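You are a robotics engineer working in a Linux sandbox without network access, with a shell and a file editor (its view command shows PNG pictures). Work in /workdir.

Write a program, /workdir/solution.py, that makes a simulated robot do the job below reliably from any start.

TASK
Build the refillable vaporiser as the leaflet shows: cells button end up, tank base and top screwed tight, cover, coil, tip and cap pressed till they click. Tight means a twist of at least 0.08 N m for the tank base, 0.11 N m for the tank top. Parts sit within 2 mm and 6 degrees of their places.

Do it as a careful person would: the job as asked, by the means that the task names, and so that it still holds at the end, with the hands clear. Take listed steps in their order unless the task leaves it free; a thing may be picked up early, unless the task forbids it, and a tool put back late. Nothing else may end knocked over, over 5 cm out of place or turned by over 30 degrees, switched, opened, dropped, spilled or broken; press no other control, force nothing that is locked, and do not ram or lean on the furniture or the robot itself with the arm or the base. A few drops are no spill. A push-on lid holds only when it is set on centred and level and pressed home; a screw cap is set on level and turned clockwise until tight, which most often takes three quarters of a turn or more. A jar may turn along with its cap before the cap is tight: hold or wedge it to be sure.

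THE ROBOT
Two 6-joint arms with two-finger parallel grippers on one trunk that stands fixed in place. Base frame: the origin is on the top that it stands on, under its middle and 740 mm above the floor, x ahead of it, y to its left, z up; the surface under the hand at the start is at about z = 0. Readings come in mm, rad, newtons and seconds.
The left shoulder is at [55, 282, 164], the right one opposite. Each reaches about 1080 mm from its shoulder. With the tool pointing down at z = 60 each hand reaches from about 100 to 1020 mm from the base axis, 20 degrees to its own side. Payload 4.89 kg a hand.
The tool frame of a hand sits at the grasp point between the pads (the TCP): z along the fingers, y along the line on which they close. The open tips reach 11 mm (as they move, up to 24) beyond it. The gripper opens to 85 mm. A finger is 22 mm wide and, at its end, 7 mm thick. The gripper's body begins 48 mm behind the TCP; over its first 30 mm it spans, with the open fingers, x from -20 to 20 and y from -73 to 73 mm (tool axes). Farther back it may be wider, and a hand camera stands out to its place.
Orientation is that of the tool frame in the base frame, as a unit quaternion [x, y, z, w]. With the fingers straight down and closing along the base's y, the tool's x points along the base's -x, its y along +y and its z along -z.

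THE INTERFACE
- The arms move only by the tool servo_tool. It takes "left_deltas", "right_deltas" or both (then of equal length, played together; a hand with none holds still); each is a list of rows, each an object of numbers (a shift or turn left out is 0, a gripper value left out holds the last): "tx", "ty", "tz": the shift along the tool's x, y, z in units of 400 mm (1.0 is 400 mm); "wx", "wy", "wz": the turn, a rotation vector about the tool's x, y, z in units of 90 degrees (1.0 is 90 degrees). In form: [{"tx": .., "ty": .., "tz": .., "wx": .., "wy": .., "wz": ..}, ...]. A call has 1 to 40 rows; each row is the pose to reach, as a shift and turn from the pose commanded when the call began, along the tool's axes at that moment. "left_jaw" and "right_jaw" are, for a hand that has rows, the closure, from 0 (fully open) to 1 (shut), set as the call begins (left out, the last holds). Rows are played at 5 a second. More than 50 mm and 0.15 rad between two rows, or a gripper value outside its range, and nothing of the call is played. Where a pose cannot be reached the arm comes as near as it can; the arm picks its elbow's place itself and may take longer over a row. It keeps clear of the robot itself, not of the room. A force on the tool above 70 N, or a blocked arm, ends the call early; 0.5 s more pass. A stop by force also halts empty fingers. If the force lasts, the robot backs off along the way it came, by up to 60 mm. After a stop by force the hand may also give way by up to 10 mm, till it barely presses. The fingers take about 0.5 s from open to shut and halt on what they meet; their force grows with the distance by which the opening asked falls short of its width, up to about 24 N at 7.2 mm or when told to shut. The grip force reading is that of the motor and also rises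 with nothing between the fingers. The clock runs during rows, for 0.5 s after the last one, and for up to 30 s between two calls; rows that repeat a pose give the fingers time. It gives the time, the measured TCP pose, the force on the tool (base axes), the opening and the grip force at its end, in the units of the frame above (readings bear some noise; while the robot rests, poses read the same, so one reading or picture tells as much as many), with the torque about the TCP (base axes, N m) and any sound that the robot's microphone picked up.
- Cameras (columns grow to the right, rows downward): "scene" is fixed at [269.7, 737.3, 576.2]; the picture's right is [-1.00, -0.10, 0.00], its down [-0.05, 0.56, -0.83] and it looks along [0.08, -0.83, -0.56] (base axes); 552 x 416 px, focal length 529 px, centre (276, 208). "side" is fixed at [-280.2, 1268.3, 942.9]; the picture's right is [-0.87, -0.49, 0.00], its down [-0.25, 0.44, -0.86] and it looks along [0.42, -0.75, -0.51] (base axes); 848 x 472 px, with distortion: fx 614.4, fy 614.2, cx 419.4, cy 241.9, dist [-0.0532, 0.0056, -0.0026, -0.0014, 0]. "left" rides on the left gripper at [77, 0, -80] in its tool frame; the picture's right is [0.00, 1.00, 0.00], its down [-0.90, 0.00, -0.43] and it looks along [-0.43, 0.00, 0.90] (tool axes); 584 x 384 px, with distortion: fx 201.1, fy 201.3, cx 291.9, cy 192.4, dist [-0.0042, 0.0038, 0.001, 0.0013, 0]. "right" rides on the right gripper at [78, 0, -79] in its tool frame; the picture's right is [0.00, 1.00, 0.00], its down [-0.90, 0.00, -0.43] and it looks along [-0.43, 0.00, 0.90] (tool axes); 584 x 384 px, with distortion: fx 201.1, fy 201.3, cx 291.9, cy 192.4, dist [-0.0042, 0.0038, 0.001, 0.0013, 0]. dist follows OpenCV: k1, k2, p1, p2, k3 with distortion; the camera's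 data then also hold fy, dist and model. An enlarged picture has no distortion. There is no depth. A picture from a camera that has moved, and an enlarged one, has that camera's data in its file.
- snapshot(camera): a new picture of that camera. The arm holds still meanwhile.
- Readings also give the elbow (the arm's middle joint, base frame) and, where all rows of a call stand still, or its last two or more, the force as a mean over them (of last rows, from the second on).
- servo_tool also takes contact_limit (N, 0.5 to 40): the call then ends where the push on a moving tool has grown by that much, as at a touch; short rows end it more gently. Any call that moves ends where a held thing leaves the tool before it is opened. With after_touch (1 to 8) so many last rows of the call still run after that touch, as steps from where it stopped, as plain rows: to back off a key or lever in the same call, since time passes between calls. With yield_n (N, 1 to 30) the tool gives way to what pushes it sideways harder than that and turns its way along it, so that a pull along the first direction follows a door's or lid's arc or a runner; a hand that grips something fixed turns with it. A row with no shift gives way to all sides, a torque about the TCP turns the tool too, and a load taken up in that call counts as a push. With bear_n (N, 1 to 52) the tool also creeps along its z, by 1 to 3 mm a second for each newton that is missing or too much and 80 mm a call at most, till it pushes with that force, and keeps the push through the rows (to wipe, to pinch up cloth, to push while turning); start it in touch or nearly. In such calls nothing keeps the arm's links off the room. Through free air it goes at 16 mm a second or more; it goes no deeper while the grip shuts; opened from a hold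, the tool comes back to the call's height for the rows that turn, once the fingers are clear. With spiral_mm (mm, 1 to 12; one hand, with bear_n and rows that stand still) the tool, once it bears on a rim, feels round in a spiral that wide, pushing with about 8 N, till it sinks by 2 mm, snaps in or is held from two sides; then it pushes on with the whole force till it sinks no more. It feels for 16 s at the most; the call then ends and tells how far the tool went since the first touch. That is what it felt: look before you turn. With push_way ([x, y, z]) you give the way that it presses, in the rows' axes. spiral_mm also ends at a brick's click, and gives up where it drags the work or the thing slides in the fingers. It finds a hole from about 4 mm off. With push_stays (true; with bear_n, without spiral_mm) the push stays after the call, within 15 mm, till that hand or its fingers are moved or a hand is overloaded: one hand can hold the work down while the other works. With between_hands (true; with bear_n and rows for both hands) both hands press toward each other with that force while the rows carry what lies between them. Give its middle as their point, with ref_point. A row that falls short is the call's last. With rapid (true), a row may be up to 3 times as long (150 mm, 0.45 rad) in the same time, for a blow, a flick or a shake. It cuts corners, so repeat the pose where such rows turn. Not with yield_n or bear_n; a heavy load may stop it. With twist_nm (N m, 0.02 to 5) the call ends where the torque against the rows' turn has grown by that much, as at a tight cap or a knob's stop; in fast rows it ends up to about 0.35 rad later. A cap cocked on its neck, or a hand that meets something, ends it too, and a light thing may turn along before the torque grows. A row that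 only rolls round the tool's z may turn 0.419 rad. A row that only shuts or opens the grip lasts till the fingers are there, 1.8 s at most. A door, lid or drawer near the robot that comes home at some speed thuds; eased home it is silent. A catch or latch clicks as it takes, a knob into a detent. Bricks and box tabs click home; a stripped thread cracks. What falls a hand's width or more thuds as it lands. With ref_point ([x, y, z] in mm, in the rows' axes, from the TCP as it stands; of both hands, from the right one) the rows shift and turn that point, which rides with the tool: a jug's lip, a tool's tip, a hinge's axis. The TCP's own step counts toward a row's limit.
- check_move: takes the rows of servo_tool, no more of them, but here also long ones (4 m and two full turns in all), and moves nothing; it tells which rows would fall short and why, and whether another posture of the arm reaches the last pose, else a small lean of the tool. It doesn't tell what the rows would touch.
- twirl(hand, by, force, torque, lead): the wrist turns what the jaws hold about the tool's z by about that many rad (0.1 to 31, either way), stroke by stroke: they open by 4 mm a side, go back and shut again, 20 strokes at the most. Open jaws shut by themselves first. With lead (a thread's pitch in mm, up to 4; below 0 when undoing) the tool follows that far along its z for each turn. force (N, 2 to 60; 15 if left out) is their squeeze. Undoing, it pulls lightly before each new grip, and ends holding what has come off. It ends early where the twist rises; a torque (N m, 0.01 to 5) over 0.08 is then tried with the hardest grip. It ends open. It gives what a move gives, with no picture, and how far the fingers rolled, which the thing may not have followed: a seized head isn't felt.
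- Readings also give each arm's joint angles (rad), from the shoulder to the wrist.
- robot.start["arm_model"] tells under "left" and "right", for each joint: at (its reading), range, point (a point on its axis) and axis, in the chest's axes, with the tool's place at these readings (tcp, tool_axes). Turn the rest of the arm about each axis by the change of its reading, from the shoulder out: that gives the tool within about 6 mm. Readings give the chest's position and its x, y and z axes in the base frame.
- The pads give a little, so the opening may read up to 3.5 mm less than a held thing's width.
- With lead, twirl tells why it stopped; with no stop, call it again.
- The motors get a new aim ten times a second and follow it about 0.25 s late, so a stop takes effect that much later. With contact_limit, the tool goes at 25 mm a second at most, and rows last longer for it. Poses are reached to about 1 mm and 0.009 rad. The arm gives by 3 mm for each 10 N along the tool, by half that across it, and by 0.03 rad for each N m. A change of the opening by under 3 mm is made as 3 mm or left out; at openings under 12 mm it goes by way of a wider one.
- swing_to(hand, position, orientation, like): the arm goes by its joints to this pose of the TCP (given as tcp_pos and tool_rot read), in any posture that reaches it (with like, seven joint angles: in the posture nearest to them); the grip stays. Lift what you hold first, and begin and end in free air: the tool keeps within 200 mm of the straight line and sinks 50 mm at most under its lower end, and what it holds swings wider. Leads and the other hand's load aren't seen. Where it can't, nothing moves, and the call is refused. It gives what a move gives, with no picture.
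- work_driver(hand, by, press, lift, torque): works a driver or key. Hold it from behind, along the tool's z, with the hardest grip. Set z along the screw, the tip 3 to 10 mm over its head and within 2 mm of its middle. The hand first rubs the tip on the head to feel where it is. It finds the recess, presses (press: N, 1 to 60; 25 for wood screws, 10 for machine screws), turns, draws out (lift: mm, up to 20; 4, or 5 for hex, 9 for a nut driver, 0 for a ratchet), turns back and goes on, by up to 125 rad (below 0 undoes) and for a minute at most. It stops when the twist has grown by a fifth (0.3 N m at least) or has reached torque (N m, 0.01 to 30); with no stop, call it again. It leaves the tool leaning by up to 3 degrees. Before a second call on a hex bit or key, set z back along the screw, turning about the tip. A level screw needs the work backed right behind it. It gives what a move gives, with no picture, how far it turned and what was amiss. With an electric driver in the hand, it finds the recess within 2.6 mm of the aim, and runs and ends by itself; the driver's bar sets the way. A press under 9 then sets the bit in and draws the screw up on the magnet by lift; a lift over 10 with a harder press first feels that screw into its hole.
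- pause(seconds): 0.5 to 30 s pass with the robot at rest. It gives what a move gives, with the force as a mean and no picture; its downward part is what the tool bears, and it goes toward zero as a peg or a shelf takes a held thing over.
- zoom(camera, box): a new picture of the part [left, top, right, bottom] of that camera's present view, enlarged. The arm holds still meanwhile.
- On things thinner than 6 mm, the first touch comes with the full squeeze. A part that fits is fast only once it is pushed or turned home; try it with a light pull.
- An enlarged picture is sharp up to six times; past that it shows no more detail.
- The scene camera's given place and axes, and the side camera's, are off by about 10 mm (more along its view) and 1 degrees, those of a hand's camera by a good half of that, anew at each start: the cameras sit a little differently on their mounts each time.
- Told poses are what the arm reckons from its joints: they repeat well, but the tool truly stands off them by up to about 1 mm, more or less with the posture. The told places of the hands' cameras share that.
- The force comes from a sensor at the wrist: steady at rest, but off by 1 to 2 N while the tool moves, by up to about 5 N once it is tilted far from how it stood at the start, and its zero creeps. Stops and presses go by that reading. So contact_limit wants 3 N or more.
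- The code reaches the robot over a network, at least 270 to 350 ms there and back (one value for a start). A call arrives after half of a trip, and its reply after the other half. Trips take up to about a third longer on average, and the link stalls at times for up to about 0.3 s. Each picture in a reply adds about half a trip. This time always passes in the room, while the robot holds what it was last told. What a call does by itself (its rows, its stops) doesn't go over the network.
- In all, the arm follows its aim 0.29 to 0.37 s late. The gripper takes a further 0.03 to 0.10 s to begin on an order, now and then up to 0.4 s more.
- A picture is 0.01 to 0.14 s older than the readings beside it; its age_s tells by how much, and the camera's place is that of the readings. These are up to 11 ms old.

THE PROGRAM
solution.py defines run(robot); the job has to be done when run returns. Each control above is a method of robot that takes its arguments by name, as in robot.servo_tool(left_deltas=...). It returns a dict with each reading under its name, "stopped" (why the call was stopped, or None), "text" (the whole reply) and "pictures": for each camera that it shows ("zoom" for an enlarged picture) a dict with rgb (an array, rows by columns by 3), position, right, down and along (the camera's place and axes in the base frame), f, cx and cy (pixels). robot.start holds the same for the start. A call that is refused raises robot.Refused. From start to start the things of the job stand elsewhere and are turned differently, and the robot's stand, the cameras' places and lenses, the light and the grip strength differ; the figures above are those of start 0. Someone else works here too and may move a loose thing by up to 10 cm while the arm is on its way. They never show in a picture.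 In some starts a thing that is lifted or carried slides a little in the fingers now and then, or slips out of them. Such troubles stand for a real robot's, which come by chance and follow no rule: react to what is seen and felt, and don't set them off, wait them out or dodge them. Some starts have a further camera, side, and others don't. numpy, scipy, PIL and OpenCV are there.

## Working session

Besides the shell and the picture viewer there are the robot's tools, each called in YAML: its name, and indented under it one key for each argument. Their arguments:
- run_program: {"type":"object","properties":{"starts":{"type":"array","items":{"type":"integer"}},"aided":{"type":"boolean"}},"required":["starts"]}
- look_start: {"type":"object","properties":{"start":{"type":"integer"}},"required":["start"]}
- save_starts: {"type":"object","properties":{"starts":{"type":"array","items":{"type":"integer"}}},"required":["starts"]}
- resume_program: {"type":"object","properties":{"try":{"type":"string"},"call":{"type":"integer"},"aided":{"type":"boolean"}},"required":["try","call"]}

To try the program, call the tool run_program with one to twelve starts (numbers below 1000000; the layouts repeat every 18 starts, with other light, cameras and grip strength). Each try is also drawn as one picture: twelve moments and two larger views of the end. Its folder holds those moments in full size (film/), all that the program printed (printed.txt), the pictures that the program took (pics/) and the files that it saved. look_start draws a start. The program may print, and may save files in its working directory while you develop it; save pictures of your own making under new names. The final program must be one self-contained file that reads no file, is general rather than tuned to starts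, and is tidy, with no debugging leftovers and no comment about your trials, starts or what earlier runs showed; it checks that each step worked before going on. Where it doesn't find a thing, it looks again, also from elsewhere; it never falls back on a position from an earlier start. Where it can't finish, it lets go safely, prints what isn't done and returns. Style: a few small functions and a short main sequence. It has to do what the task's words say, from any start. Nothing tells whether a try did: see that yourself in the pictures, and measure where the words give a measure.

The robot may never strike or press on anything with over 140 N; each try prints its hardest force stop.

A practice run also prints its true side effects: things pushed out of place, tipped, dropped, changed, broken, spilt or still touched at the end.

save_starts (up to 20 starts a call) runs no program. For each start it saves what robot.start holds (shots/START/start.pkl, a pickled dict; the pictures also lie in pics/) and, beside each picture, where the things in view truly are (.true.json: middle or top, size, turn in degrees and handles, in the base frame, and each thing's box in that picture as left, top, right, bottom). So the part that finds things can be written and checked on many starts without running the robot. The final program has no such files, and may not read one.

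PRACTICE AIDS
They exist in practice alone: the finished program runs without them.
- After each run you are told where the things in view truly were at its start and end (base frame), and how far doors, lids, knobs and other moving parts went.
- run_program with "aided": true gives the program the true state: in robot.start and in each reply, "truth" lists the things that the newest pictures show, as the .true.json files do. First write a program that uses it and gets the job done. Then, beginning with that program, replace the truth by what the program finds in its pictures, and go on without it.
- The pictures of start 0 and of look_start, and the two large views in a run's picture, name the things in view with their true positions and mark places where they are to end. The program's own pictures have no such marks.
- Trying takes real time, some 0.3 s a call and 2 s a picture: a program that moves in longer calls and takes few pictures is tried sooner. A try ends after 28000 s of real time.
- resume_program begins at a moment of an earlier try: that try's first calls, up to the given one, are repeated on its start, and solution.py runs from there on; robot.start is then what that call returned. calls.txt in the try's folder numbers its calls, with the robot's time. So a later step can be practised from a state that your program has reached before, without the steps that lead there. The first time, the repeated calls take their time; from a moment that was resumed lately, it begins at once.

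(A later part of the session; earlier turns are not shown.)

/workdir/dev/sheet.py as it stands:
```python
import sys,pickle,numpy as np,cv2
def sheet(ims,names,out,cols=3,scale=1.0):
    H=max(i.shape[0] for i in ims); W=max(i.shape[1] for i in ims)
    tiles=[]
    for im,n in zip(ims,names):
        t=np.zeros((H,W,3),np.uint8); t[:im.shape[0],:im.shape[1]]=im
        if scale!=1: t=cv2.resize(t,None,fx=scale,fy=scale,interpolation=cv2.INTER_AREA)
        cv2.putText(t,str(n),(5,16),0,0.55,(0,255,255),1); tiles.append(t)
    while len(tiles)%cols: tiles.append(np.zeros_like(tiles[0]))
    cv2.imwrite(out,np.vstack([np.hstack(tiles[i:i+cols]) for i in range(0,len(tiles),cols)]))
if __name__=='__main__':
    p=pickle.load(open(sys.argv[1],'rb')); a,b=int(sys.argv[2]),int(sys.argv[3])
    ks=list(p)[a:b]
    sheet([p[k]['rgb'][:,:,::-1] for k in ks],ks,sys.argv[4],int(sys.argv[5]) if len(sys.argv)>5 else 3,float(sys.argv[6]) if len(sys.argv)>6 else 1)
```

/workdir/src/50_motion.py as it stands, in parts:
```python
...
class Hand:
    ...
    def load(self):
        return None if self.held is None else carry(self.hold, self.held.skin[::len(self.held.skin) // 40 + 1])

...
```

```bash
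cd /workdir; cat dev/dbg.py dev/tail_a.py dev/tail_b.py dev/lib.py dev/ks.py
```

```text
import pickle, time, re
np.set_printoptions(precision=2, suppress=True, linewidth=200)
PICS = {}
def keep(name, view, items=()):
    im = view.rgb[:, :, ::-1].copy()
    for pieces, T in items:
        for q in view.trace(pieces, inv(view.camera) @ T)[1]:
            x, y = np.round(q).astype(int)
            if 0 <= x < im.shape[1] and 0 <= y < im.shape[0]: im[y, x] = (255, 0, 255)
    cv2.imwrite(f'k{len(PICS):03d}_{name}.jpg'.replace(' ', '_'), im, [1, 92])
    PICS[f'{len(PICS)}_{name}'] = dict(rgb=view.rgb, f=view.focal, cx=view.centre[0] + .5, cy=view.centre[1] + .5, tool=view.tool, mount=view.hand.mount, opening=view.opening, hand=view.hand.name, items=[T for _, T in items])
def dump(): pickle.dump(PICS, open('pics.pkl', 'wb'))
def extra(reply):
    keys = r'^(t|left_|right_|chest)'
    return ' | '.join(l for l in reply['text'].split('\n') if not re.match(r'^(t:|left_|right_|chest|(left|right) joints allow)', l))
class Logged:
    def __init__(s, robot): s.r = robot; s.start = robot.start; s.Refused = robot.Refused; s.n = 0; s.truth = robot.start.get('truth'); s.loud = True
    def __getattr__(s, name):
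        def call(**k):
            r = getattr(s.r, name)(**k); s.n += 1
            if r.get('truth'): s.truth = r['truth']
            if name in ('zoom', 'snapshot'): return r
            if name == 'check_move': print('   check', r['text']); return r
            h = k.get('hand') or ('left' if 'left_deltas' in k else 'right' if 'right_deltas' in k else s.h); s.h = h
            opts = {a: (round(b, 3) if isinstance(b, float) else b) for a, b in k.items() if not a.endswith('deltas')}
            e = extra(r)
            if s.loud or e or set(opts) - {h + '_jaw'}:
                print(f"   #{s.n} t{r['t']} {h[0]} {name[:5]}{len(k.get(h + '_deltas', []))}", opts or '', 'p', r[h + '_tcp_pos'], 'F', r[h + '_contact_force'], 'T', r[h + '_torque'], 'w', r[h + '_gripper_width'], r[h + '_gripper_force'], e[:330])
            return r
        return call
TRUTH_NAME = {'body': 'vaporiser body', 'first cell': 'battery cell', 'second cell': 'battery cell', 'cover': 'cell cover', 'coil': 'heating coil', 'tube': 'tank tube'}
def seed(robot):
    bench = Bench(); kit = {p.name: p for p in make_kit()}; bench.parts = list(kit.values())
    T = robot.truth
    for p in kit.values():
        ts = [t for t in T if t['name'] == TRUTH_NAME.get(p.name, p.name)]
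        t = ts[-1 if p.name == 'second cell' else 0]
        R = turn(t['yaw'] * DEG * Z) @ turn(t['tilt'] * DEG * Y)
        p.place = pose(vec(*t['centre']) - R @ p.middle, R)
    ax, ay = 334, -79
    boxes = [((ax - 20, ay - 85, 0), (ax + 20, ay + 35, 3)), ((ax + 40, ay - 110, 0), (ax + 80, ay + 60, 14)), ((ax + 30, ay + 255, 0), (ax + 68, ay + 360, 24)), ((ax + 30, ay + 450, 0), (ax + 70, ay + 600, 122))]
    bench.clutter = np.vstack([Block(*b).skin() for b in boxes])
    bench.right_wall, bench.back_wall = ay - 455, ax + 400
    bench.board_edge[:] = 2000; bench.board_edge[(bench.rows > -175) & (bench.rows < 900)] = 512
    L, R = Hand(robot, 'left', bench), Hand(robot, 'right', bench); L.other, R.other = R, L
    return bench, kit, L, R
def box_of(pieces, T, margin):
    P = carry(T, np.vstack([p.skin() for p in pieces]))
    return np.vstack([P[::7] + d for d in margin * np.vstack([np.eye(3), -np.eye(3)])])
def park(h): h.travel(arm_spheres(vec(0, -.25, 1.45, 1.2, 1.57, 0), h.side)[1][0])
def cal(h, kit, yaws):
    s, a = kit['seal ring'], kit['air ring']
    pieces = a.pieces + [s.pieces[0].raised(vec(0, -52, 0))]; g = pose(a.place[:3, 3]); g[2, 3] = 14
    views = []
    for yaw, pitch, dist, sl in [(0, 0, 200, 0), (0, 20, 200, 25), (1, 0, 200, 0), (1, 0, 190, 35), (2, 0, 190, 35), (2, 0, 200, 0)]:
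        h.travel(h.viewpoint(g[:3, 3] - 26 * Y, heading(yaws[yaw] * DEG, pitch * DEG), dist, sl * DEG))
        views.append(h.picture(box_of(pieces, g, 14)))
    place, apart = calibrate(h, views, pieces, g)
    print('cal', h.name, (inv(NOMINAL_MOUNT) @ h.mount)[:3, 3], place[:3, 3], vec(*apart))
    print('MOUNT', h.name, h.mount.tolist())
STAND = (3, 3, .7, 1e-6, 1e-6, .1)
def measure(h, name, pieces, T, yaw, top, dist=150, slants=(0, 28)):
    views = []
    for sl in slants:
        h.travel(h.viewpoint(top, heading(yaw), dist, sl * DEG))
        views.append(h.picture(box_of(pieces, T, 6)))
    T1, s1 = search(views, pieces, [T], 4)
    T2, s2 = fit(views, pieces, T1, STAND, carry(inv(T), top))
    print('measure', name, T[:3, 3], '->', T2[:3, 3], 'yaw', round(yaw_of(T2[:3, 0]) / DEG, 1), round(s1, 2), round(s2, 2))
    for v in views: keep(name, v, [(pieces, T2)])
    return T2
def settle(h, goal):
    for i in range(4):
        err = goal[:3, 3] - h.tool[:3, 3]
        if norm(err[:2]) < .35: break
        h.servo([shifted(h.aim, err * (.7 if i else 1))] * 2)
    print('   settle', i, goal[:3, 3] - h.tool[:3, 3], rotation_vector(goal[:3, :3] @ h.tool[:3, :3].T) * 1000)
def pick(h, p, yaw):
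    p.place = measure(h, p.name, p.pieces, p.place, yaw, carry(p.place, Z * p.height))
    if not p.round: yaw += (yaw_of(p.place[:3, 0]) - yaw + np.pi / 2) % np.pi - np.pi / 2
    g = pose(carry(p.place, Z * (p.grip + fingertip(p.width))), heading(yaw))
    h.travel(shifted(g, Z * (p.height - p.grip + 30)), p.width + 12)
    h.line(g, 15); settle(h, g)
    h.jaws(p.width - p.squeeze)
    h.held, h.hold, p.place = p, inv(h.tool) @ p.place, None
    h.hold[1, 3] = 0
    h.line(shifted(g, Z * 45), 12)
def inhand(h):
    p = h.held; T = h.tool @ h.hold
    v = h.picture(box_of(p.pieces, T, 4))
    T2, s = fit([v], p.pieces, T, (1, 1, 1, .01, .05, .02), p.middle, h.tool)
    print('inhand', p.name, h.hold[:3, 3], '->', (inv(h.tool) @ T2)[:3, 3], (inv(h.tool) @ T2)[:3, 2] / DEG, round(s, 2))
    keep('hand ' + p.name, v, [(p.pieces, T2)])
def stack(kit, done): return kit['body'].pieces + [q.raised(kit[n].seat) for n in done for q in kit[n].pieces]
def over(h, kit, done, yaw, lift):
    b, p = kit['body'], h.held
    b.place = measure(h, 'stack', stack(kit, done), b.place, yaw, carry(b.place, p.seat * (1, 1, 0) + Z * max([76] + [kit[n].seat[2] + kit[n].height for n in done])), 175)
    for n in done: kit[n].place = b.place @ pose(kit[n].seat)
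    yaw += (yaw_of(b.place[:3, 0]) - yaw + np.pi / 2) % np.pi - np.pi / 2
    R = heading(yaw); g = pose(carry(b.place, p.seat) - R @ h.hold[:3, 3], R)
    h.travel(shifted(g, Z * (lift + 25))); inhand(h)
    h.line(shifted(g, Z * lift), 15); settle(h, shifted(g, Z * lift))
    return g
def report(h, g, tag): print('  >>', tag, 'off', h.tool[:3, 3] - g[:3, 3], 'F', h.force)
def letgo(h, extra_=10):
    p = h.held; h.jaws(p.width + extra_); p.place = h.tool @ h.hold; h.held = None
    h.line(shifted(h.tool, Z * 45), 15)
def tr(robot, h, pt, *names):
    v = h.picture(pt + vec((30, 30, 30), (-30, -30, -30))); keep('after', v)
    print('  truth', [(t['name'], t['centre'], t['yaw'], t['tilt'], t['foot_top_z']) for t in robot.truth if t['name'] in names])
def run(robot):
    robot = Logged(robot)
    try: go(robot)
    finally: dump()
MOUNT_L = np.array([[-0.00863278441908728, -0.9010968478056021, -0.43353194335363715, 73.76897002875317], [0.9999407044966815, -0.004901110770323684, -0.009724536179024718, 2.727346003607795], [0.00663796082044082, -0.4335901866832606, 0.901085727047167, -77.2404063479533], [0.0, 0.0, 0.0, 1.0]])
def spin(h, by, step=.1, **o):
    n = int(abs(by) / step + .5)
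    return h.servo([h.aim @ pose((0, 0, 0), turn(Z * by * k / n)) for k in range(1, n + 1)], **o)
START = {'air ring': ((334, -79, 17.5), -90, 0), 'seal ring': ((334, -131, 15.8), -90, 0), 'tube': ((470, 67, 13), 0, 0), 'coil': ((300, 27, 6), -150, 90), 'tank top': ((574, -209, 12), 0, 0), 'drip tip': ((364, 141, 7.5), 58, 90), 'dust cap': ((274, -237, 7), 0, 0)}
def reseed(robot, body, done):
    bench = Bench(); kit = {p.name: p for p in make_kit()}; bench.parts = list(kit.values())
    for n, (c, yaw, tilt) in START.items():
        R = turn(yaw * DEG * Z) @ turn(tilt * DEG * Y); kit[n].place = pose(vec(*c) - R @ kit[n].middle, R)
    kit['body'].place = pose((body[0], body[1], 0), turn(body[2] * DEG * Z))
    for n in done: kit[n].place = kit['body'].place @ pose(kit[n].seat)
    ax, ay = 334, -79
    boxes = [((ax - 20, ay - 85, 0), (ax + 20, ay + 35, 3)), ((ax + 40, ay - 110, 0), (ax + 80, ay + 60, 14)), ((ax + 30, ay + 255, 0), (ax + 68, ay + 360, 24)), ((ax + 30, ay + 450, 0), (ax + 70, ay + 600, 122))]
    bench.clutter = np.vstack([Block(*b).skin() for b in boxes])
    bench.right_wall, bench.back_wall = ay - 455, ax + 400
    bench.board_edge[:] = 2000; bench.board_edge[(bench.rows > -175) & (bench.rows < 900)] = 512
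    L, R = Hand(robot, 'left', bench), Hand(robot, 'right', bench); L.other, R.other = R, L; L.mount = MOUNT_L
    return bench, kit, L, R
def settle(h, goal): h.servo([shifted(h.aim, (goal[:3, 3] - h.tool[:3, 3]) * .5)] * 2) if norm((goal - h.tool)[:2, 3]) > .8 else 0; print('   settle', goal[:3, 3] - h.tool[:3, 3])
def sideview(h, kit, done, yaw=-72):
    b = kit['body']; top = carry(b.place, vec(STACK, 0, 105))
    for y, pitch, sl in [(yaw + 80, 35, 35), (yaw, 15, 25)]:
        h.travel(h.viewpoint(top, heading(y * DEG, pitch * DEG), 200, sl * DEG), 85)
        keep('side', h.picture(top + vec((30, 30, 45), (-30, -30, -35), (30, -30, 45), (-30, 30, -35))), [(stack(kit, done), b.place)])
def room(h, T, opening, load=None):
    j = joints_for(T, h.side)
    return -99 if j is None else h.gaps(j[None], opening, load, touching=True, other=h.other.spheres())[0]
def upend(h, p, robot, spot):
    p.place = measure(h, p.name, p.pieces, p.place, -60 * DEG, carry(p.place, p.middle)); a = p.place[:3, 2]
    h.bench.rebuild([p]); c = []
    for sign in (1, -1):
        yaw = yaw_of(-sign * a); pitch = (35 if sign > 0 else -55) * DEG; R = heading(yaw, pitch)
        corner = carry(p.place, Z * (p.height - 8)) * (1, 1, 0) + Z * (0.3)
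        g = pose(corner - R @ vec(sign * 11, 0, fingertip(p.width)), R); c.append((room(h, g, p.width + 10), sign, pitch, g))
    print([x[:2] for x in c]); _, sign, pitch, g = max(c, key=lambda x: x[0])
    h.travel(shifted(g, Z * 45), p.width + 10)
    h.line(g, 10, contact_limit=5); h.jaws(p.width - 9)
    h.held, h.hold, p.place = p, inv(h.tool) @ p.place, None; h.hold[1, 3] = 0
    h.line(shifted(g, Z * 45), 12); inhand(h)
    c = []
    for yaw in circle(12):
        R2 = heading(yaw, pitch - sign * 90 * DEG); g2 = pose(spot - R2 @ h.hold[:3, 3], R2); c.append((room(h, g2, p.width + 10) - abs(yaw - yaw_of(g[:3, 1]) + np.pi / 2) * .1, g2))
    print([round(x[0]) for x in c]); g2 = max(c, key=lambda x: x[0])[1]
    print('upright?', (g2 @ h.hold)[:3, 2], g2[:3, 3])
    h.travel(shifted(g2, Z * 25)); inhand(h)
    h.line(shifted(g2, Z * 4), 8); h.line(shifted(g2, -Z * 3), 1, contact_limit=3); report(h, g2, 'stand')
    h.jaws(p.width + 10); p.place = pose(carry(h.tool, h.hold[:3, 3]) * (1, 1, 0)); h.held = None
    h.line(shifted(h.tool, Z * 50), 12); tr(robot, h, p.place[:3, 3], TRUTH_NAME.get(p.name, p.name))
def push(h, g, forces):
    for f in forces:
        r = h.servo([h.aim] * 8, bear_n=f); report(h, g, f)
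        if 'heard' in r['text']: break
    h.line(h.tool)
def tamp(h, kit, p, opening, forces):
    g = pose(carry(kit['body'].place, p.seat + Z * (p.height + fingertip(opening))), h.aim[:3, :3])
    h.line(shifted(g, 12 * Z), 15, opening=opening); h.line(shifted(g, -3 * Z), 2, contact_limit=4); report(h, g, 'tamp touch')
    push(h, g, forces); report(h, g, 'tamped'); h.line(shifted(g, 40 * Z))
def bestyaw(h, p):
    h.bench.rebuild([p]); c = [(min(room(h, pose(carry(p.place, Z * (p.grip + fingertip(p.width))), heading(y)), p.width + 12), room(h, h.viewpoint(carry(p.place, Z * p.height), heading(y), 150), 45)), y) for y in circle(24)]
    print([round(x[0]) for x in c]); return max(c, key=lambda x: x[0])[1]
import glob,pickle,sys
exec(''.join(open(f).read() for f in sorted(glob.glob('/workdir/src/*.py'))))
np.set_printoptions(precision=2, suppress=True, linewidth=200)
class FakeHand:
    def __init__(s,d): s.tool,s.mount,s.opening,s.name=d['tool'],d['mount'],d['opening'],d['hand']
def load(run):
    P=pickle.load(open(f'/workdir/runs/{run}/pics.pkl','rb')); V={}
    for k,d in P.items():
        v=View(d,FakeHand(d)); v.items=d.get('items'); v.key=k; V[int(k.split('_')[0])]=v
    return V
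def overlay(view,items,scale=2):
    im=cv2.resize(view.rgb[:,:,::-1],None,fx=scale,fy=scale,interpolation=cv2.INTER_CUBIC)
    for pieces,T in items:
        for q in view.trace(pieces,inv(view.camera)@T)[1]:
            cv2.circle(im,tuple(np.round((q+.5)*scale-.5).astype(int).tolist()),1,(255,0,255),-1)
    return im
def profile(views,T,rmax,z0,z1,res=.1):
    """edge energy of circles (r,z) about T's axis: geometric mean over views"""
    rs=np.arange(0,rmax,res); zs=np.arange(z0,z1,res); a=circle(90); out=[]
    for v in views:
        m=np.zeros((len(zs),len(rs)))
        for i,z in enumerate(zs):
            P=np.stack([rs[:,None]*np.cos(a),rs[:,None]*np.sin(a),np.full((len(rs),len(a)),z)],-1)
            px=v.project(carry(T,P)); n=unit(np.roll(px,-1,1)-np.roll(px,1,1))[...,::-1]*(1,-1)
            g=norm(v.colours(px+n*.7,1.0)-v.colours(px-n*.7,1.0),axis=-1); t=norm(v.colours(px+n[...,::-1]*(.7,-.7),1.0)-v.colours(px-n[...,::-1]*(.7,-.7),1.0),axis=-1)
            m[i]=(np.maximum(g-2*t,0)/(g+4)*v.shows(px)).mean(1)
        out.append(m)
    m=np.mean(out,0)
    pk=(m==ndimage.maximum_filter(m,7))&(m>.08)
    L=sorted([(round(zs[i],1),round(rs[j],1),round(m[i,j],2)) for i,j in zip(*np.nonzero(pk)) if rs[j]>1.5],key=lambda t:-t[2])[:24]
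    return m,sorted(L)
import sys,glob,cv2
sys.path.insert(0,'/workdir/dev')
from sheet import sheet
d=sys.argv[1]; out=sys.argv[2]; cols=int(sys.argv[3]); scale=float(sys.argv[4]); ids=sys.argv[5:]
fs=[]
for i in ids:
    if '-' in i:
        a,b=map(int,i.split('-')); r=range(a,b+1)
    else: r=[int(i)]
    for k in r: fs+=sorted(glob.glob(f'{d}/k{k:03d}_*.jpg'))
sheet([cv2.imread(f) for f in fs],[f.split('/')[-1][1:-4] for f in fs],out,cols,scale)
```

```bash
cd /workdir; cat dev/x1.py dev/x2.py dev/x3.py; cat layouts.py; python3 layouts.py | head -150
```

```text
def go(robot):
    bench, kit, L, R = seed(robot); h = L
    park(R); cal(L, kit, [0, -80, -160])
    done = []; yaw = -58 * DEG
    for n in ['first cell', 'second cell']:
        pick(h, kit[n], -60 * DEG)
        g = over(h, kit, done, yaw, 60)
        h.line(shifted(g, -2 * Z), 10, contact_limit=4); report(h, g, 'down')
        letgo(h, 8); done.append(n); tr(robot, h, carry(kit['body'].place, kit[n].seat + 60 * Z), 'battery cell', 'vaporiser body')
    pick(h, kit['cover'], -86 * DEG)
    g = over(h, kit, done, yaw, 19)
    h.line(shifted(g, -2 * Z), 10, contact_limit=4); report(h, g, 'down')
    for f in (10, 20, 30):
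        r = h.servo([h.aim] * 10, bear_n=f); report(h, g, f)
        if 'click' in r['text']: break
    h.line(shifted(h.tool, Z * .5)); report(h, g, 'relax')
    letgo(h, 8); done.append('cover'); tr(robot, h, carry(kit['body'].place, 76 * Z), 'cell cover', 'vaporiser body')
    p = kit['tank base']
    for pitch, sl in [(35, 35), (20, 25)]:
        h.travel(h.viewpoint(carry(p.place, p.middle), heading(-80 * DEG, pitch * DEG), 190, sl * DEG)); keep('base side', h.picture(box_of(p.pieces, p.place, 3)), [(p.pieces, p.place)])
    pick(h, p, -60 * DEG)
    g = over(h, kit, done, yaw, 9)
    h.line(shifted(g, -2 * Z), 5, contact_limit=4); report(h, g, 'down')
    print('roll', h.joints)
MOUNT_L = np.array([[-0.00863278441908728, -0.9010968478056021, -0.43353194335363715, 73.76897002875317], [0.9999407044966815, -0.004901110770323684, -0.009724536179024718, 2.727346003607795], [0.00663796082044082, -0.4335901866832606, 0.901085727047167, -77.2404063479533], [0.0, 0.0, 0.0, 1.0]])
def spin(h, by, step=.1, **o):
    n = int(abs(by) / step + .5)
    return h.servo([h.aim @ pose((0, 0, 0), turn(Z * by * k / n)) for k in range(1, n + 1)], **o)
def go(robot):
    bench = Bench(); L, R = Hand(robot, 'left', bench), Hand(robot, 'right', bench); L.other, R.other = R, L
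    h = L; h.mount = MOUNT_L
    pt = vec(270, 90.5, 76)
    h.servo([h.aim] * 5, bear_n=40)
    for i in range(9):
        r = spin(h, .15, .04, bear_n=40); print('yaw', yaw_of(h.tool[:3, 1]) / DEG)
        tr(robot, h, pt, 'tank base', 'vaporiser body')
def go(robot):
    done = ['first cell', 'second cell', 'cover', 'tank base', 'air ring', 'coil', 'seal ring', 'tube']
    bench, kit, h, R = reseed(robot, (266, 113, -72), done); yaw = -72 * DEG; robot.loud = False
    def T(n): tr(robot, h, carry(kit['body'].place, kit[n].seat), TRUTH_NAME.get(n, n), 'vaporiser body')
    T('tube')
    h.jaws(42)
    pick(h, kit['tank top'], -75 * DEG)
    g = over(h, kit, done, yaw, 20)
    spin(h, h.joints[5] - 2.8, .4)
    h.line(shifted(h.aim, -22 * Z), 2, contact_limit=4); report(h, g, 'down'); T('tank top')
    for k in range(6):
        r = spin(h, 5.6, .2, bear_n=8, twist_nm=.07); report(h, g, 'spin')
        if r['stopped']: break
        h.line(h.tool); h.jaws(40); spin(h, h.joints[5] - 2.8, .4); h.jaws(20)
    T('tank top')
    h.servo([h.aim] * 4, bear_n=22)
    for i in range(6):
        spin(h, .1, .033, bear_n=22); T('tank top')
        if h.torque[2] > .26: break
    h.line(h.tool); letgo(h, 10); T('tank top'); done.append('tank top')
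    p = kit['drip tip']; R0 = turn(-58 * DEG * Z)
    p.place = pose(vec(364, 141, 7.5) - (turn(58 * DEG * Z) @ turn(90 * DEG * Y)) @ p.middle, turn(58 * DEG * Z) @ turn(90 * DEG * Y))
    upend(h, p, robot, vec(400, 10, 0))
    pick(h, p, -60 * DEG)
    assert h.grip_force > 10
    g = over(h, kit, done, yaw, 12)
    h.line(shifted(g, -2 * Z), 2, contact_limit=4); report(h, g, 'down')
    push(h, g, [5]); letgo(h, 8); T('drip tip'); tamp(h, kit, p, 0, [10, 15, 20, 28, 36, 48]); done.append('drip tip'); T('drip tip')
    sideview(h, kit, done)
    p = kit['dust cap']
    pick(h, p, -60 * DEG)
    g = over(h, kit, done, yaw, 18)
    h.line(shifted(g, -2 * Z), 2, contact_limit=3); report(h, g, 'down')
    letgo(h, 8); T('dust cap'); tamp(h, kit, p, 0, [6, 10, 15, 20, 28, 36, 48]); done.append('dust cap'); T('dust cap')
    sideview(h, kit, done)
import json,glob,pickle,numpy as np
for s in range(18):
    th={}
    for c in ['scene','left','right','side']:
        try: d=json.load(open(f'shots/{s}/pics/000_{c}.true.json'))
        except: continue
        for t in d['things']:
            th[(t['name'],tuple(t['centre']))]=t
    st=pickle.load(open(f'shots/{s}/start.pkl','rb'))
    print('== start',s, st['left_tcp_pos'],st['right_tcp_pos'],list(st['pictures']), 'scene',st['pictures']['scene']['position'],st['pictures']['scene']['rgb'].shape,st['pictures']['left']['rgb'].shape,st['pictures']['left']['f'], st['chest position'])
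    for k,t in sorted(th.items()):
        if t['name']=='dosing plunger': continue
        print('   ',t['name'],t['centre'],t['size'],t['yaw'],t['tilt'],t['foot_top_z'])
== start 0 [490.9, 271.7, 360.0] [461.8, -109.7, 374.4] ['scene', 'right', 'left', 'side'] scene [269.7 737.3 576.2] (416, 552, 3) (384, 584, 3) 201.1 [-0.0, 0.2, 164.1]
    air ring [334.0, -79.0, 17.0] [31.0, 31.0, 7.0] -89.0 1 [13.0, 21.0]
    battery cell [287.0, 39.0, 33.0] [18.0, 18.0, 65.0] -77.0 0 [0.0, 65.0]
    battery cell [327.0, 284.0, 33.0] [18.0, 18.0, 65.0] 132.0 0 [0.0, 65.0]
    cell cover [447.0, 291.0, 8.0] [51.0, 32.0, 16.0] -8.0 0 [0.0, 16.0]
    drip tip [105.0, -83.0, 8.0] [15.0, 15.0, 22.0] 130.0 90 [0.0, 15.0]
    dust cap [233.0, -22.0, 7.0] [21.0, 21.0, 14.0] 60.0 0 [0.0, 14.0]
    heating coil [405.0, 29.0, 6.0] [12.0, 12.0, 27.0] -63.0 90 [0.0, 12.0]
    leaflet [618.0, 68.0, 133.0] [420.0, 193.0, 265.0] -94.0 0 [0.0, 265.0]
    seal ring [334.0, -131.0, 16.0] [29.0, 29.0, 4.0] -90.0 0 [14.0, 18.0]
    tank base [245.0, -107.0, 15.0] [30.0, 30.0, 30.0] 160.0 0 [0.0, 31.0]
    tank top [467.0, -205.0, 12.0] [30.0, 30.0, 24.0] 139.0 0 [0.0, 24.0]
    tank tube [252.0, 110.0, 13.0] [28.0, 28.0, 26.0] 132.0 0 [0.0, 26.0]
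    vaporiser body [365.0, 113.0, 38.0] [84.0, 32.0, 76.0] 58.0 0 [0.0, 76.0]
== start 1 [622.2, 356.9, 279.2] [540.7, -149.1, 296.0] ['scene', 'right', 'left', 'side'] scene [ 84.3 770.3 673.8] (416, 552, 3) (384, 584, 3) 201.1 [0.0, 0.1, 164.0]
    air ring [334.0, -79.0, 17.0] [31.0, 31.0, 7.0] -90.0 0 [14.0, 21.0]
    battery cell [329.0, 11.0, 33.0] [18.0, 18.0, 65.0] 93.0 0 [0.0, 65.0]
    battery cell [425.0, 213.0, 33.0] [18.0, 18.0, 65.0] -91.0 0 [0.0, 65.0]
    cell cover [214.0, 199.0, 8.0] [51.0, 32.0, 16.0] -77.0 0 [0.0, 16.0]
    drip tip [234.0, 15.0, 8.0] [15.0, 15.0, 22.0] -9.0 90 [0.0, 15.0]
    dust cap [269.0, -71.0, 7.0] [21.0, 21.0, 14.0] -162.0 0 [0.0, 14.0]
    heating coil [290.0, 100.0, 6.0] [12.0, 12.0, 27.0] 17.0 90 [0.0, 12.0]
    leaflet [594.0, 117.0, 133.0] [420.0, 193.0, 265.0] -86.0 0 [0.0, 265.0]
    seal ring [334.0, -131.0, 16.0] [29.0, 29.0, 4.0] -90.0 0 [14.0, 18.0]
    tank base [376.0, -287.0, 15.0] [30.0, 30.0, 30.0] -95.0 0 [0.0, 31.0]
    tank top [429.0, 10.0, 12.0] [30.0, 30.0, 24.0] -152.0 0 [0.0, 24.0]
    tank tube [470.0, -156.0, 13.0] [28.0, 28.0, 26.0] 4.0 0 [0.0, 26.0]
    vaporiser body [407.0, 107.0, 38.0] [84.0, 32.0, 76.0] 155.0 0 [0.0, 76.0]
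== start 2 [621.3, 224.8, 276.0] [622.7, -333.9, 323.1] ['scene', 'right', 'left', 'side'] scene [239.3 672.4 665.6] (416, 552, 3) (384, 584, 3) 201.1 [0.1, 0.1, 163.9]
    air ring [334.0, -79.0, 17.0] [31.0, 31.0, 7.0] -90.0 0 [14.0, 21.0]
    battery cell [272.0, 200.0, 33.0] [18.0, 18.0, 65.0] 115.0 0 [0.0, 65.0]
    battery cell [408.0, 95.0, 33.0] [18.0, 18.0, 65.0] -95.0 0 [0.0, 65.0]
    cell cover [447.0, -12.0, 8.0] [51.0, 32.0, 16.0] 94.0 0 [0.0, 16.0]
    drip tip [364.0, 141.0, 8.0] [15.0, 15.0, 22.0] -123.0 90 [0.0, 15.0]
    dust cap [274.0, -237.0, 7.0] [21.0, 21.0, 14.0] 28.0 0 [0.0, 14.0]
    heating coil [300.0, 27.0, 6.0] [12.0, 12.0, 27.0] -60.0 90 [0.0, 12.0]
    leaflet [614.0, 41.0, 133.0] [420.0, 193.0, 265.0] -89.0 0 [0.0, 265.0]
    seal ring [334.0, -131.0, 16.0] [29.0, 29.0, 4.0] -90.0 0 [14.0, 18.0]
    tank base [353.0, -220.0, 15.0] [30.0, 30.0, 30.0] -71.0 0 [0.0, 31.0]
    tank top [574.0, -209.0, 12.0] [30.0, 30.0, 24.0] -86.0 0 [0.0, 24.0]
    tank tube [470.0, 67.0, 13.0] [28.0, 28.0, 26.0] -39.0 0 [0.0, 26.0]
    vaporiser body [256.0, 112.0, 38.0] [84.0, 32.0, 76.0] -58.0 0 [0.0, 76.0]
== start 3 [642.8, 388.5, 328.1] [516.9, -217.5, 358.6] ['scene', 'right', 'left', 'side'] scene [-98.8   4.8 824.1] (416, 552, 3) (384, 584, 3) 201.1 [0.1, -0.1, 164.1]
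    air ring [334.0, -179.0, 17.0] [31.0, 31.0, 7.0] -90.0 0 [14.0, 21.0]
    battery cell [371.0, -109.0, 33.0] [18.0, 18.0, 65.0] 137.0 0 [0.0, 65.0]
    battery cell [468.0, 135.0, 33.0] [18.0, 18.0, 65.0] 92.0 0 [0.0, 65.0]
    cell cover [289.0, 217.0, 8.0] [51.0, 32.0, 16.0] -134.0 0 [0.0, 16.0]
    drip tip [234.0, -217.0, 8.0] [15.0, 15.0, 22.0] 50.0 90 [0.0, 15.0]
    dust cap [285.0, -34.0, 7.0] [21.0, 21.0, 14.0] 38.0 0 [0.0, 14.0]
    heating coil [166.0, -203.0, 6.0] [12.0, 12.0, 27.0] 15.0 90 [0.0, 12.0]
    leaflet [608.0, 565.0, 133.0] [420.0, 193.0, 265.0] -90.0 0 [0.0, 265.0]
    seal ring [334.0, -231.0, 16.0] [29.0, 29.0, 4.0] -90.0 0 [14.0, 18.0]
    tank base [304.0, 138.0, 15.0] [30.0, 30.0, 30.0] -164.0 0 [0.0, 31.0]
    tank top [479.0, 81.0, 12.0] [30.0, 30.0, 24.0] 163.0 0 [0.0, 24.0]
    tank tube [323.0, -371.0, 13.0] [28.0, 28.0, 26.0] -66.0 0 [0.0, 26.0]
    vaporiser body [365.0, -15.0, 38.0] [84.0, 32.0, 76.0] -148.0 0 [0.0, 76.0]
== start 4 [466.5, 84.3, 371.4] [587.8, -380.9, 354.2] ['scene', 'right', 'left', 'side'] scene [ -8.9 695.7 627.2] (416, 552, 3) (384, 584, 3) 201.1 [-0.2, -0.0, 164.0]
    air ring [284.0, -129.0, 17.0] [31.0, 31.0, 7.0] -90.0 0 [14.0, 21.0]
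    battery cell [252.0, 212.0, 33.0] [18.0, 18.0, 65.0] 112.0 0 [0.0, 65.0]
    battery cell [278.0, 0.0, 33.0] [18.0, 18.0, 65.0] -154.0 0 [0.0, 65.0]
    cell cover [157.0, -4.0, 8.0] [51.0, 32.0, 16.0] -89.0 0 [0.0, 16.0]
    drip tip [232.0, -275.0, 8.0] [15.0, 15.0, 22.0] -100.0 90 [0.0, 15.0]
    dust cap [310.0, -72.0, 7.0] [21.0, 21.0, 14.0] -146.0 0 [0.0, 14.0]
    heating coil [315.0, -258.0, 6.0] [12.0, 12.0, 27.0] 74.0 90 [-1.0, 13.0]
    leaflet [549.0, 43.0, 133.0] [420.0, 193.0, 265.0] -89.0 0 [0.0, 265.0]
    seal ring [284.0, -181.0, 16.0] [29.0, 29.0, 4.0] -90.0 0 [14.0, 18.0]
    tank base [183.0, -168.0, 15.0] [30.0, 30.0, 30.0] 97.0 0 [0.0, 31.0]
    tank top [224.0, -110.0, 12.0] [30.0, 30.0, 24.0] -159.0 0 [0.0, 24.0]
    tank tube [172.0, 215.0, 13.0] [28.0, 28.0, 26.0] -78.0 0 [0.0, 26.0]
    vaporiser body [351.0, 21.0, 38.0] [84.0, 32.0, 76.0] 108.0 0 [0.0, 76.0]
== start 5 [576.4, 400.5, 353.5] [555.8, -74.2, 334.2] ['scene', 'right', 'left', 'side'] scene [468.9 552.  986.2] (416, 552, 3) (384, 584, 3) 201.1 [-0.0, -0.0, 163.9]
    air ring [234.0, -179.0, 17.0] [31.0, 31.0, 7.0] -90.0 0 [14.0, 21.0]
    battery cell [180.0, 22.0, 33.0] [18.0, 18.0, 65.0] -130.0 0 [0.0, 65.0]
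    battery cell [353.0, 190.0, 33.0] [18.0, 18.0, 65.0] -129.0 0 [0.0, 65.0]
    cell cover [320.0, -1.0, 8.0] [51.0, 32.0, 16.0] -95.0 0 [0.0, 16.0]
    drip tip [310.0, -88.0, 8.0] [15.0, 15.0, 22.0] -151.0 90 [0.0, 15.0]
    dust cap [134.0, -241.0, 7.0] [21.0, 21.0, 14.0] -64.0 0 [0.0, 14.0]
    heating coil [140.0, -28.0, 6.0] [12.0, 12.0, 27.0] 118.0 90 [0.0, 12.0]
    leaflet [508.0, 565.0, 133.0] [420.0, 193.0, 265.0] -90.0 0 [0.0, 265.0]
    leaflet [530.0, -51.0, 133.0] [420.0, 193.0, 265.0] -89.0 0 [0.0, 265.0]
    seal ring [234.0, -231.0, 16.0] [29.0, 29.0, 4.0] -90.0 0 [14.0, 18.0]
    tank base [260.0, -310.0, 15.0] [30.0, 30.0, 30.0] 129.0 0 [0.0, 31.0]
    tank top [74.0, -55.0, 12.0] [30.0, 30.0, 24.0] -170.0 0 [0.0, 24.0]
    tank tube [256.0, -43.0, 13.0] [28.0, 28.0, 26.0] 100.0 0 [0.0, 26.0]
    vaporiser body [162.0, 196.0, 38.0] [84.0, 32.0, 76.0] 148.0 0 [0.0, 76.0]
== start 6 [463.5, 102.6, 361.1] [579.1, -367.8, 362.8] ['scene', 'right', 'left', 'side'] scene [197.1 714.8 646.1] (416, 552, 3) (384, 584, 3) 201.1 [0.1, -0.1, 164.0]
    air ring [284.0, -179.0, 17.0] [31.0, 31.0, 7.0] -90.0 0 [14.0, 21.0]
    battery cell [247.0, 39.0, 33.0] [18.0, 18.0, 65.0] 138.0 0 [0.0, 65.0]
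    battery cell [392.0, 53.0, 33.0] [18.0, 18.0, 65.0] -155.0 0 [0.0, 65.0]
    cell cover [169.0, 149.0, 8.0] [51.0, 32.0, 16.0] 77.0 0 [0.0, 16.0]
    drip tip [212.0, -99.0, 8.0] [15.0, 15.0, 22.0] -180.0 90 [0.0, 15.0]
    dust cap [166.0, -228.0, 7.0] [21.0, 21.0, 14.0] 143.0 0 [0.0, 14.0]
    heating coil [209.0, -139.0, 6.0] [12.0, 12.0, 27.0] -84.0 90 [0.0, 12.0]
    leaflet [555.0, 71.0, 133.0] [420.0, 193.0, 265.0] -93.0 0 [0.0, 265.0]
    seal ring [284.0, -231.0, 16.0] [29.0, 29.0, 4.0] -90.0 0 [14.0, 18.0]
    tank base [75.0, -222.0, 15.0] [30.0, 30.0, 30.0] -87.0 0 [0.0, 31.0]
    tank top [351.0, 4.0, 12.0] [30.0, 30.0, 24.0] 111.0 0 [0.0, 24.0]
    tank tube [257.0, 115.0, 13.0] [28.0, 28.0, 26.0] -103.0 0 [0.0, 26.0]
    vaporiser body [375.0, -109.0, 38.0] [84.0, 32.0, 76.0] 126.0 0 [0.0, 76.0]
== start 7 [466.7, 86.7, 362.1] [616.5, -479.6, 298.0] ['scene', 'right', 'left', 'side'] scene [  11.1 -133.8 1065.9] (416, 552, 3) (384, 584, 3) 201.1 [0.1, -0.1, 164.1]
    air ring [284.0, -229.0, 17.0] [31.0, 31.0, 7.0] -90.0 0 [14.0, 21.0]
    battery cell [214.0, 96.0, 33.0] [18.0, 18.0, 65.0] 111.0 0 [0.0, 65.0]
    battery cell [388.0, 10.0, 33.0] [18.0, 18.0, 65.0] -75.0 0 [0.0, 65.0]
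    cell cover [346.0, -57.0, 8.0] [51.0, 32.0, 16.0] 32.0 0 [0.0, 16.0]
    drip tip [166.0, -191.0, 8.0] [15.0, 15.0, 22.0] -119.0 90 [0.0, 15.0]
    dust cap [270.0, -456.0, 7.0] [21.0, 21.0, 14.0] 73.0 0 [0.0, 14.0]
    heating coil [151.0, -380.0, 6.0] [12.0, 12.0, 27.0] 56.0 90 [0.0, 12.0]
    leaflet [555.0, -7.0, 133.0] [420.0, 193.0, 265.0] -83.0 0 [0.0, 265.0]
    seal ring [284.0, -281.0, 16.0] [29.0, 29.0, 4.0] -90.0 0 [14.0, 18.0]
    tank base [254.0, -2.0, 15.0] [30.0, 30.0, 30.0] -172.0 0 [0.0, 31.0]
    tank top [236.0, -152.0, 12.0] [30.0, 30.0, 24.0] -179.0 0 [0.0, 24.0]
    tank tube [269.0, 62.0, 13.0] [28.0, 28.0, 26.0] -67.0 0 [0.0, 26.0]
    vaporiser body [160.0, 22.0, 38.0] [84.0, 32.0, 76.0] 24.0 0 [0.0, 76.0]
== start 8 [567.1, 350.1, 334.3] [542.3, -143.1, 371.0] ['scene', 'right', 'left', 'side'] scene [-101.   -33.7 1032.8] (416, 552, 3) (384, 584, 3) 201.1 [0.0, -0.0, 164.0]
    air ring [234.0, -79.0, 17.0] [31.0, 31.0, 7.0] -90.0 0 [14.0, 21.0]
    battery cell [98.0, 59.0, 33.0] [18.0, 18.0, 65.0] 161.0 0 [0.0, 65.0]
    battery cell [338.0, 213.0, 33.0] [18.0, 18.0, 65.0] -79.0 0 [0.0, 65.0]
    cell cover [189.0, 36.0, 8.0] [51.0, 32.0, 16.0] -138.0 0 [0.0, 16.0]
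    drip tip [198.0, -214.0, 8.0] [15.0, 15.0, 22.0] -9.0 90 [0.0, 15.0]
    dust cap [424.0, -186.0, 7.0] [21.0, 21.0, 14.0] 96.0 0 [0.0, 14.0]
    heating coil [48.0, 114.0, 6.0] [12.0, 12.0, 27.0] -63.0 90 [0.0, 12.0]
    leaflet [508.0, 87.0, 133.0] [420.0, 193.0, 265.0] -95.0 0 [0.0, 265.0]
    leaflet [508.0, 665.0, 133.0] [420.0, 193.0, 265.0] -90.0 0 [0.0, 265.0]
    seal ring [234.0, -131.0, 16.0] [29.0, 29.0, 4.0] -90.0 0 [14.0, 18.0]
    tank base [148.0, -43.0, 15.0] [30.0, 30.0, 30.0] -57.0 0 [0.0, 31.0]
    tank top [126.0, -107.0, 12.0] [30.0, 30.0, 24.0] 49.0 0 [0.0, 24.0]
    tank tube [247.0, 336.0, 13.0] [28.0, 28.0, 26.0] 142.0 0 [0.0, 26.0]
    vaporiser body [186.0, 156.0, 38.0] [84.0, 32.0, 76.0] 126.0 0 [0.0, 76.0]
== start 9 [560.4, -27.4, 321.9] [334.1, -337.5, 277.4] ['scene', 'right', 'left', 'side'] scene [489.7 571.6 799.8] (416, 552, 3) (384, 584, 3) 201.1 [0.0, 0.1, 163.9]
    air ring [234.0, -79.0, 17.0] [31.0, 31.0, 7.0] -90.0 0 [14.0, 21.0]
    battery cell [238.0, 39.0, 33.0] [18.0, 18.0, 65.0] -85.0 0 [0.0, 65.0]
    battery cell [286.0, 327.0, 9.0] [18.0, 18.0, 65.0] 179.0 90 [-2.0, 20.0]
    cell cover [10.0, 197.0, 8.0] [51.0, 32.0, 16.0] -30.0 0 [0.0, 16.0]
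    drip tip [188.0, -114.0, 8.0] [15.0, 15.0, 22.0] -32.0 90 [0.0, 15.0]
    dust cap [137.0, -164.0, 7.0] [21.0, 21.0, 14.0] 20.0 0 [0.0, 14.0]
    heating coil [222.0, -221.0, 6.0] [12.0, 12.0, 27.0] 61.0 90 [0.0, 12.0]
    leaflet [517.0, 8.0, 133.0] [420.0, 193.0, 265.0] -93.0 0 [0.0, 265.0]
    seal ring [234.0, -131.0, 16.0] [29.0, 29.0, 4.0] -90.0 0 [14.0, 18.0]
    tank base [119.0, -231.0, 15.0] [30.0, 30.0, 30.0] -50.0 0 [0.0, 31.0]
    tank top [298.0, 57.0, 12.0] [30.0, 30.0, 24.0] -154.0 0 [0.0, 24.0]
    tank tube [122.0, 98.0, 13.0] [28.0, 28.0, 26.0] 102.0 0 [0.0, 26.0]
    vaporiser body [25.0, -204.0, 38.0] [84.0, 32.0, 76.0] 71.0 0 [0.0, 76.0]
== start 10 [331.1, 512.8, 360.4] [472.3, 45.6, 305.4] ['scene', 'right', 'left', 'side'] scene [  -3.9   34.3 1030.6] (416, 552, 3) (384, 584, 3) 201.1 [0.0, -0.1, 164.0]
    air ring [234.0, -79.0, 17.0] [31.0, 31.0, 7.0] -90.0 0 [14.0, 21.0]
    battery cell [180.0, -54.0, 33.0] [18.0, 18.0, 65.0] -34.0 0 [0.0, 65.0]
    battery cell [258.0, 316.0, 33.0] [18.0, 18.0, 65.0] -73.0 0 [0.0, 65.0]
    cell cover [266.0, 126.0, 8.0] [51.0, 32.0, 16.0] -10.0 0 [0.0, 16.0]
    drip tip [198.0, 137.0, 8.0] [15.0, 15.0, 22.0] -26.0 90 [0.0, 15.0]
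    dust cap [156.0, 13.0, 7.0] [21.0, 21.0, 14.0] 139.0 0 [0.0, 14.0]
    heating coil [129.0, 104.0, 6.0] [12.0, 12.0, 27.0] 47.0 90 [0.0, 12.0]
```

View /workdir/start0/pics/000_scene.png

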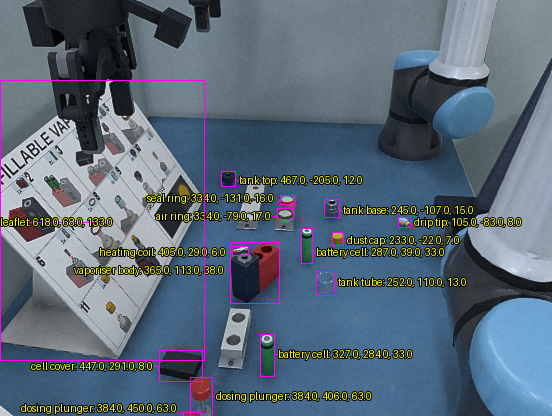

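View /workdir/start0/pics/000_left.png

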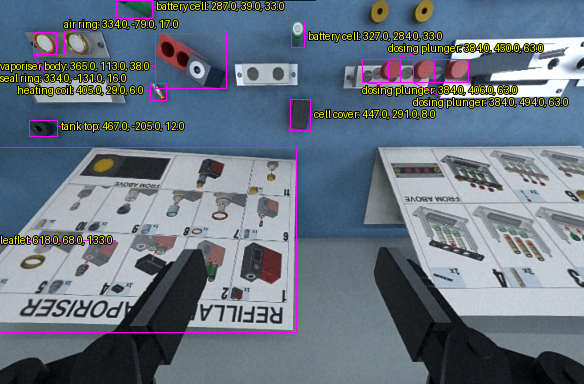

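```bash
cd /workdir; python3 - <<'E'
import json,glob,pickle,numpy as np
for s in range(18):
    th={}
    for c in ['scene','left','right','side']:
        try: d=json.load(open(f'shots/{s}/pics/000_{c}.true.json'))
        except: continue
        for t in d['things']: th[(t['name'],tuple(t['centre']))]=t
    st=pickle.load(open(f'shots/{s}/start.pkl','rb'))
    print(s,'L',[int(v) for v in st['left_tcp_pos']],'R',[int(v) for v in st['right_tcp_pos']],' '.join(f"{t['name'].split()[-1]}({int(t['centre'][0])},{int(t['centre'][1])}{'' if t['name']!='leaflet' else ','+str(int(t['yaw']))})" for k,t in sorted(th.items()) if t['name'] not in('dosing plunger','seal ring')))
E
cat shots/0/pics/000_left.true.json | head -c 1500
```

```text
0 L [490, 271, 360] R [461, -109, 374] ring(334,-79) cell(287,39) cell(327,284) cover(447,291) tip(105,-83) cap(233,-22) coil(405,29) leaflet(618,68,-94) base(245,-107) top(467,-205) tube(252,110) body(365,113)
1 L [622, 356, 279] R [540, -149, 296] ring(334,-79) cell(329,11) cell(425,213) cover(214,199) tip(234,15) cap(269,-71) coil(290,100) leaflet(594,117,-86) base(376,-287) top(429,10) tube(470,-156) body(407,107)
2 L [621, 224, 276] R [622, -333, 323] ring(334,-79) cell(272,200) cell(408,95) cover(447,-12) tip(364,141) cap(274,-237) coil(300,27) leaflet(614,41,-89) base(353,-220) top(574,-209) tube(470,67) body(256,112)
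3 L [642, 388, 328] R [516, -217, 358] ring(334,-179) cell(371,-109) cell(468,135) cover(289,217) tip(234,-217) cap(285,-34) coil(166,-203) leaflet(608,565,-90) base(304,138) top(479,81) tube(323,-371) body(365,-15)
4 L [466, 84, 371] R [587, -380, 354] ring(284,-129) cell(252,212) cell(278,0) cover(157,-4) tip(232,-275) cap(310,-72) coil(315,-258) leaflet(549,43,-89) base(183,-168) top(224,-110) tube(172,215) body(351,21)
5 L [576, 400, 353] R [555, -74, 334] ring(234,-179) cell(180,22) cell(353,190) cover(320,-1) tip(310,-88) cap(134,-241) coil(140,-28) leaflet(508,565,-90) leaflet(530,-51,-89) base(260,-310) top(74,-55) tube(256,-43) body(162,196)
6 L [463, 102, 361] R [579, -367, 362] ring(284,-179) cell(247,39) cell(392,53) cover(169,149) tip(212,-99) cap(166,-228) coil(209,-139) leaflet(555,71,-93) base(75,-222) top(351,4) tube(257,115) body(375,-109)
7 L [466, 86, 362] R [616, -479, 298] ring(284,-229) cell(214,96) cell(388,10) cover(346,-57) tip(166,-191) cap(270,-456) coil(151,-380) leaflet(555,-7,-83) base(254,-2) top(236,-152) tube(269,62) body(160,22)
8 L [567, 350, 334] R [542, -143, 371] ring(234,-79) cell(98,59) cell(338,213) cover(189,36) tip(198,-214) cap(424,-186) coil(48,114) leaflet(508,87,-95) leaflet(508,665,-90) base(148,-43) top(126,-107) tube(247,336) body(186,156)
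9 L [560, -27, 321] R [334, -337, 277] ring(234,-79) cell(238,39) cell(286,327) cover(10,197) tip(188,-114) cap(137,-164) coil(222,-221) leaflet(517,8,-93) base(119,-231) top(298,57) tube(122,98) body(25,-204)
10 L [331, 512, 360] R [472, 45, 305] ring(234,-79) cell(180,-54) cell(258,316) cover(266,126) tip(198,137) cap(156,13) coil(129,104) leaflet(513,90,-84) base(178,-113) top(203,66) tube(220,-234) body(338,322)
11 L [387, -26, 372] R [485, -514, 361] ring(334,-179) cell(459,108) cell(475,158) cover(190,-90) tip(486,-146) cap(277,-215) coil(447,-71) leaflet(617,16,-90) base(402,-94) top(259,-333) tube(445,-7) body(183,63)
12 L [467, 83, 356] R [424, -367, 268] ring(234,-179) cell(165,-83) cell(230,151) cover(102,106) tip(139,-181) cap(-29,-207) coil(158,-291) leaflet(505,13,-97) base(291,-87) top(83,-189) tube(100,-102) body(277,17)
13 L [444, 343, 337] R [388, -6, 354] ring(234,-129) cell(230,37) cell(324,183) cover(341,278) tip(173,44) cap(131,57) coil(206,-48) leaflet(505,41,-90) base(144,-321) top(284,-45) tube(67,-92) body(146,162)
14 L [474, -6, 279] R [342, -444, 363] ring(234,-129) cell(202,141) cell(266,61) cover(51,97) tip(124,-56) cap(362,42) coil(193,115) leaflet(528,-2,-89) base(242,-46) top(282,12) tube(146,187) body(148,-269)
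15 L [462, 103, 363] R [474, -299, 277] ring(284,-179) cell(194,-168) cell(206,216) cover(124,88) tip(392,-113) cap(354,-18) coil(349,-344) leaflet(573,-31,-94) base(225,-274) top(291,-91) tube(408,-24) body(219,-21)
16 L [468, 79, 364] R [565, -423, 296] ring(234,-179) cell(107,53) cell(318,223) cover(73,-67) tip(277,-89) cap(430,-268) coil(110,-4) leaflet(487,3,-92) base(334,-63) top(202,-35) tube(26,-145) body(268,42)
17 L [524, 200, 359] R [558, -209, 332] ring(284,-79) cell(267,285) cell(303,141) cover(95,-84) tip(91,57) cap(338,20) coil(181,-11) leaflet(559,-3,-91) base(403,-4) top(196,-90) tube(367,73) body(232,103)
{"time_s": 0.0, "things": [{"name": "vaporiser body", "centre": [365.0, 113.0, 38.0], "size": [84.0, 32.0, 76.0], "yaw": 58.0, "tilt": 0, "foot_top_z": [0.0, 76.0], "box": [155, 33, 226, 88]}, {"name": "battery cell", "centre": [327.0, 284.0, 33.0], "size": [18.0, 18.0, 65.0], "yaw": 132.0, "tilt": 0, "foot_top_z": [0.0, 65.0], "box": [291, 21, 304, 47]}, {"name": "battery cell", "centre": [287.0, 39.0, 33.0], "size": [18.0, 18.0, 65.0], "yaw": -77.0, "tilt": 0, "foot_top_z": [0.0, 65.0], "box": [116, 0, 152, 18]}, {"name": "air ring", "centre": [334.0, -79.0, 17.0], "size": [31.0, 31.0, 7.0], "yaw": -89.0, "tilt": 1, "foot_top_z": [13.0, 21.0], "box": [64, 31, 89, 55]}, {"name": "seal ring", "centre": [334.0, -131.0, 16.0], "size": [29.0, 29.0, 4.0], "yaw": -90.0, "tilt": 0, "foot_top_z": [14.0, 18.0], "box": [33, 32, 56, 54]}, {"name": "tank tube", "centre": [252.0, 110.0, 13.0], "size": [28.0, 28.0, 26.0], "yaw": 132.0, "tilt": 0, "foot_top_z": [0.0, 26.0]}, {"name": "cell cover", "centre": [447.0, 291.0, 8.0], "size": [51.0, 32.0, 16.0], "yaw": -8.0, "tilt": 0, "foot_top_z": [0.0, 16.0], "box": [290, 99, 310, 130]}, {"name": "tank base", "centre":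 [245.0, -107.0, 15.0], "size": [30.0, 30.0, 30.0], "yaw": 160.0, "tilt": 0, "foot_top_z": [0.0, 31.0]}, {"name": "heating coil", "centre": [405.0, 29.0, 6.0], "size": [12.0, 12.0, 27.0], "yaw": -63.0, "tilt": 90, "foot_top_z": [0.0, 12.0], "box": [150, 83, 166, 100]}, {"name": "tank top", "centre": [467.0, -205.0, 12.0], "size":
```

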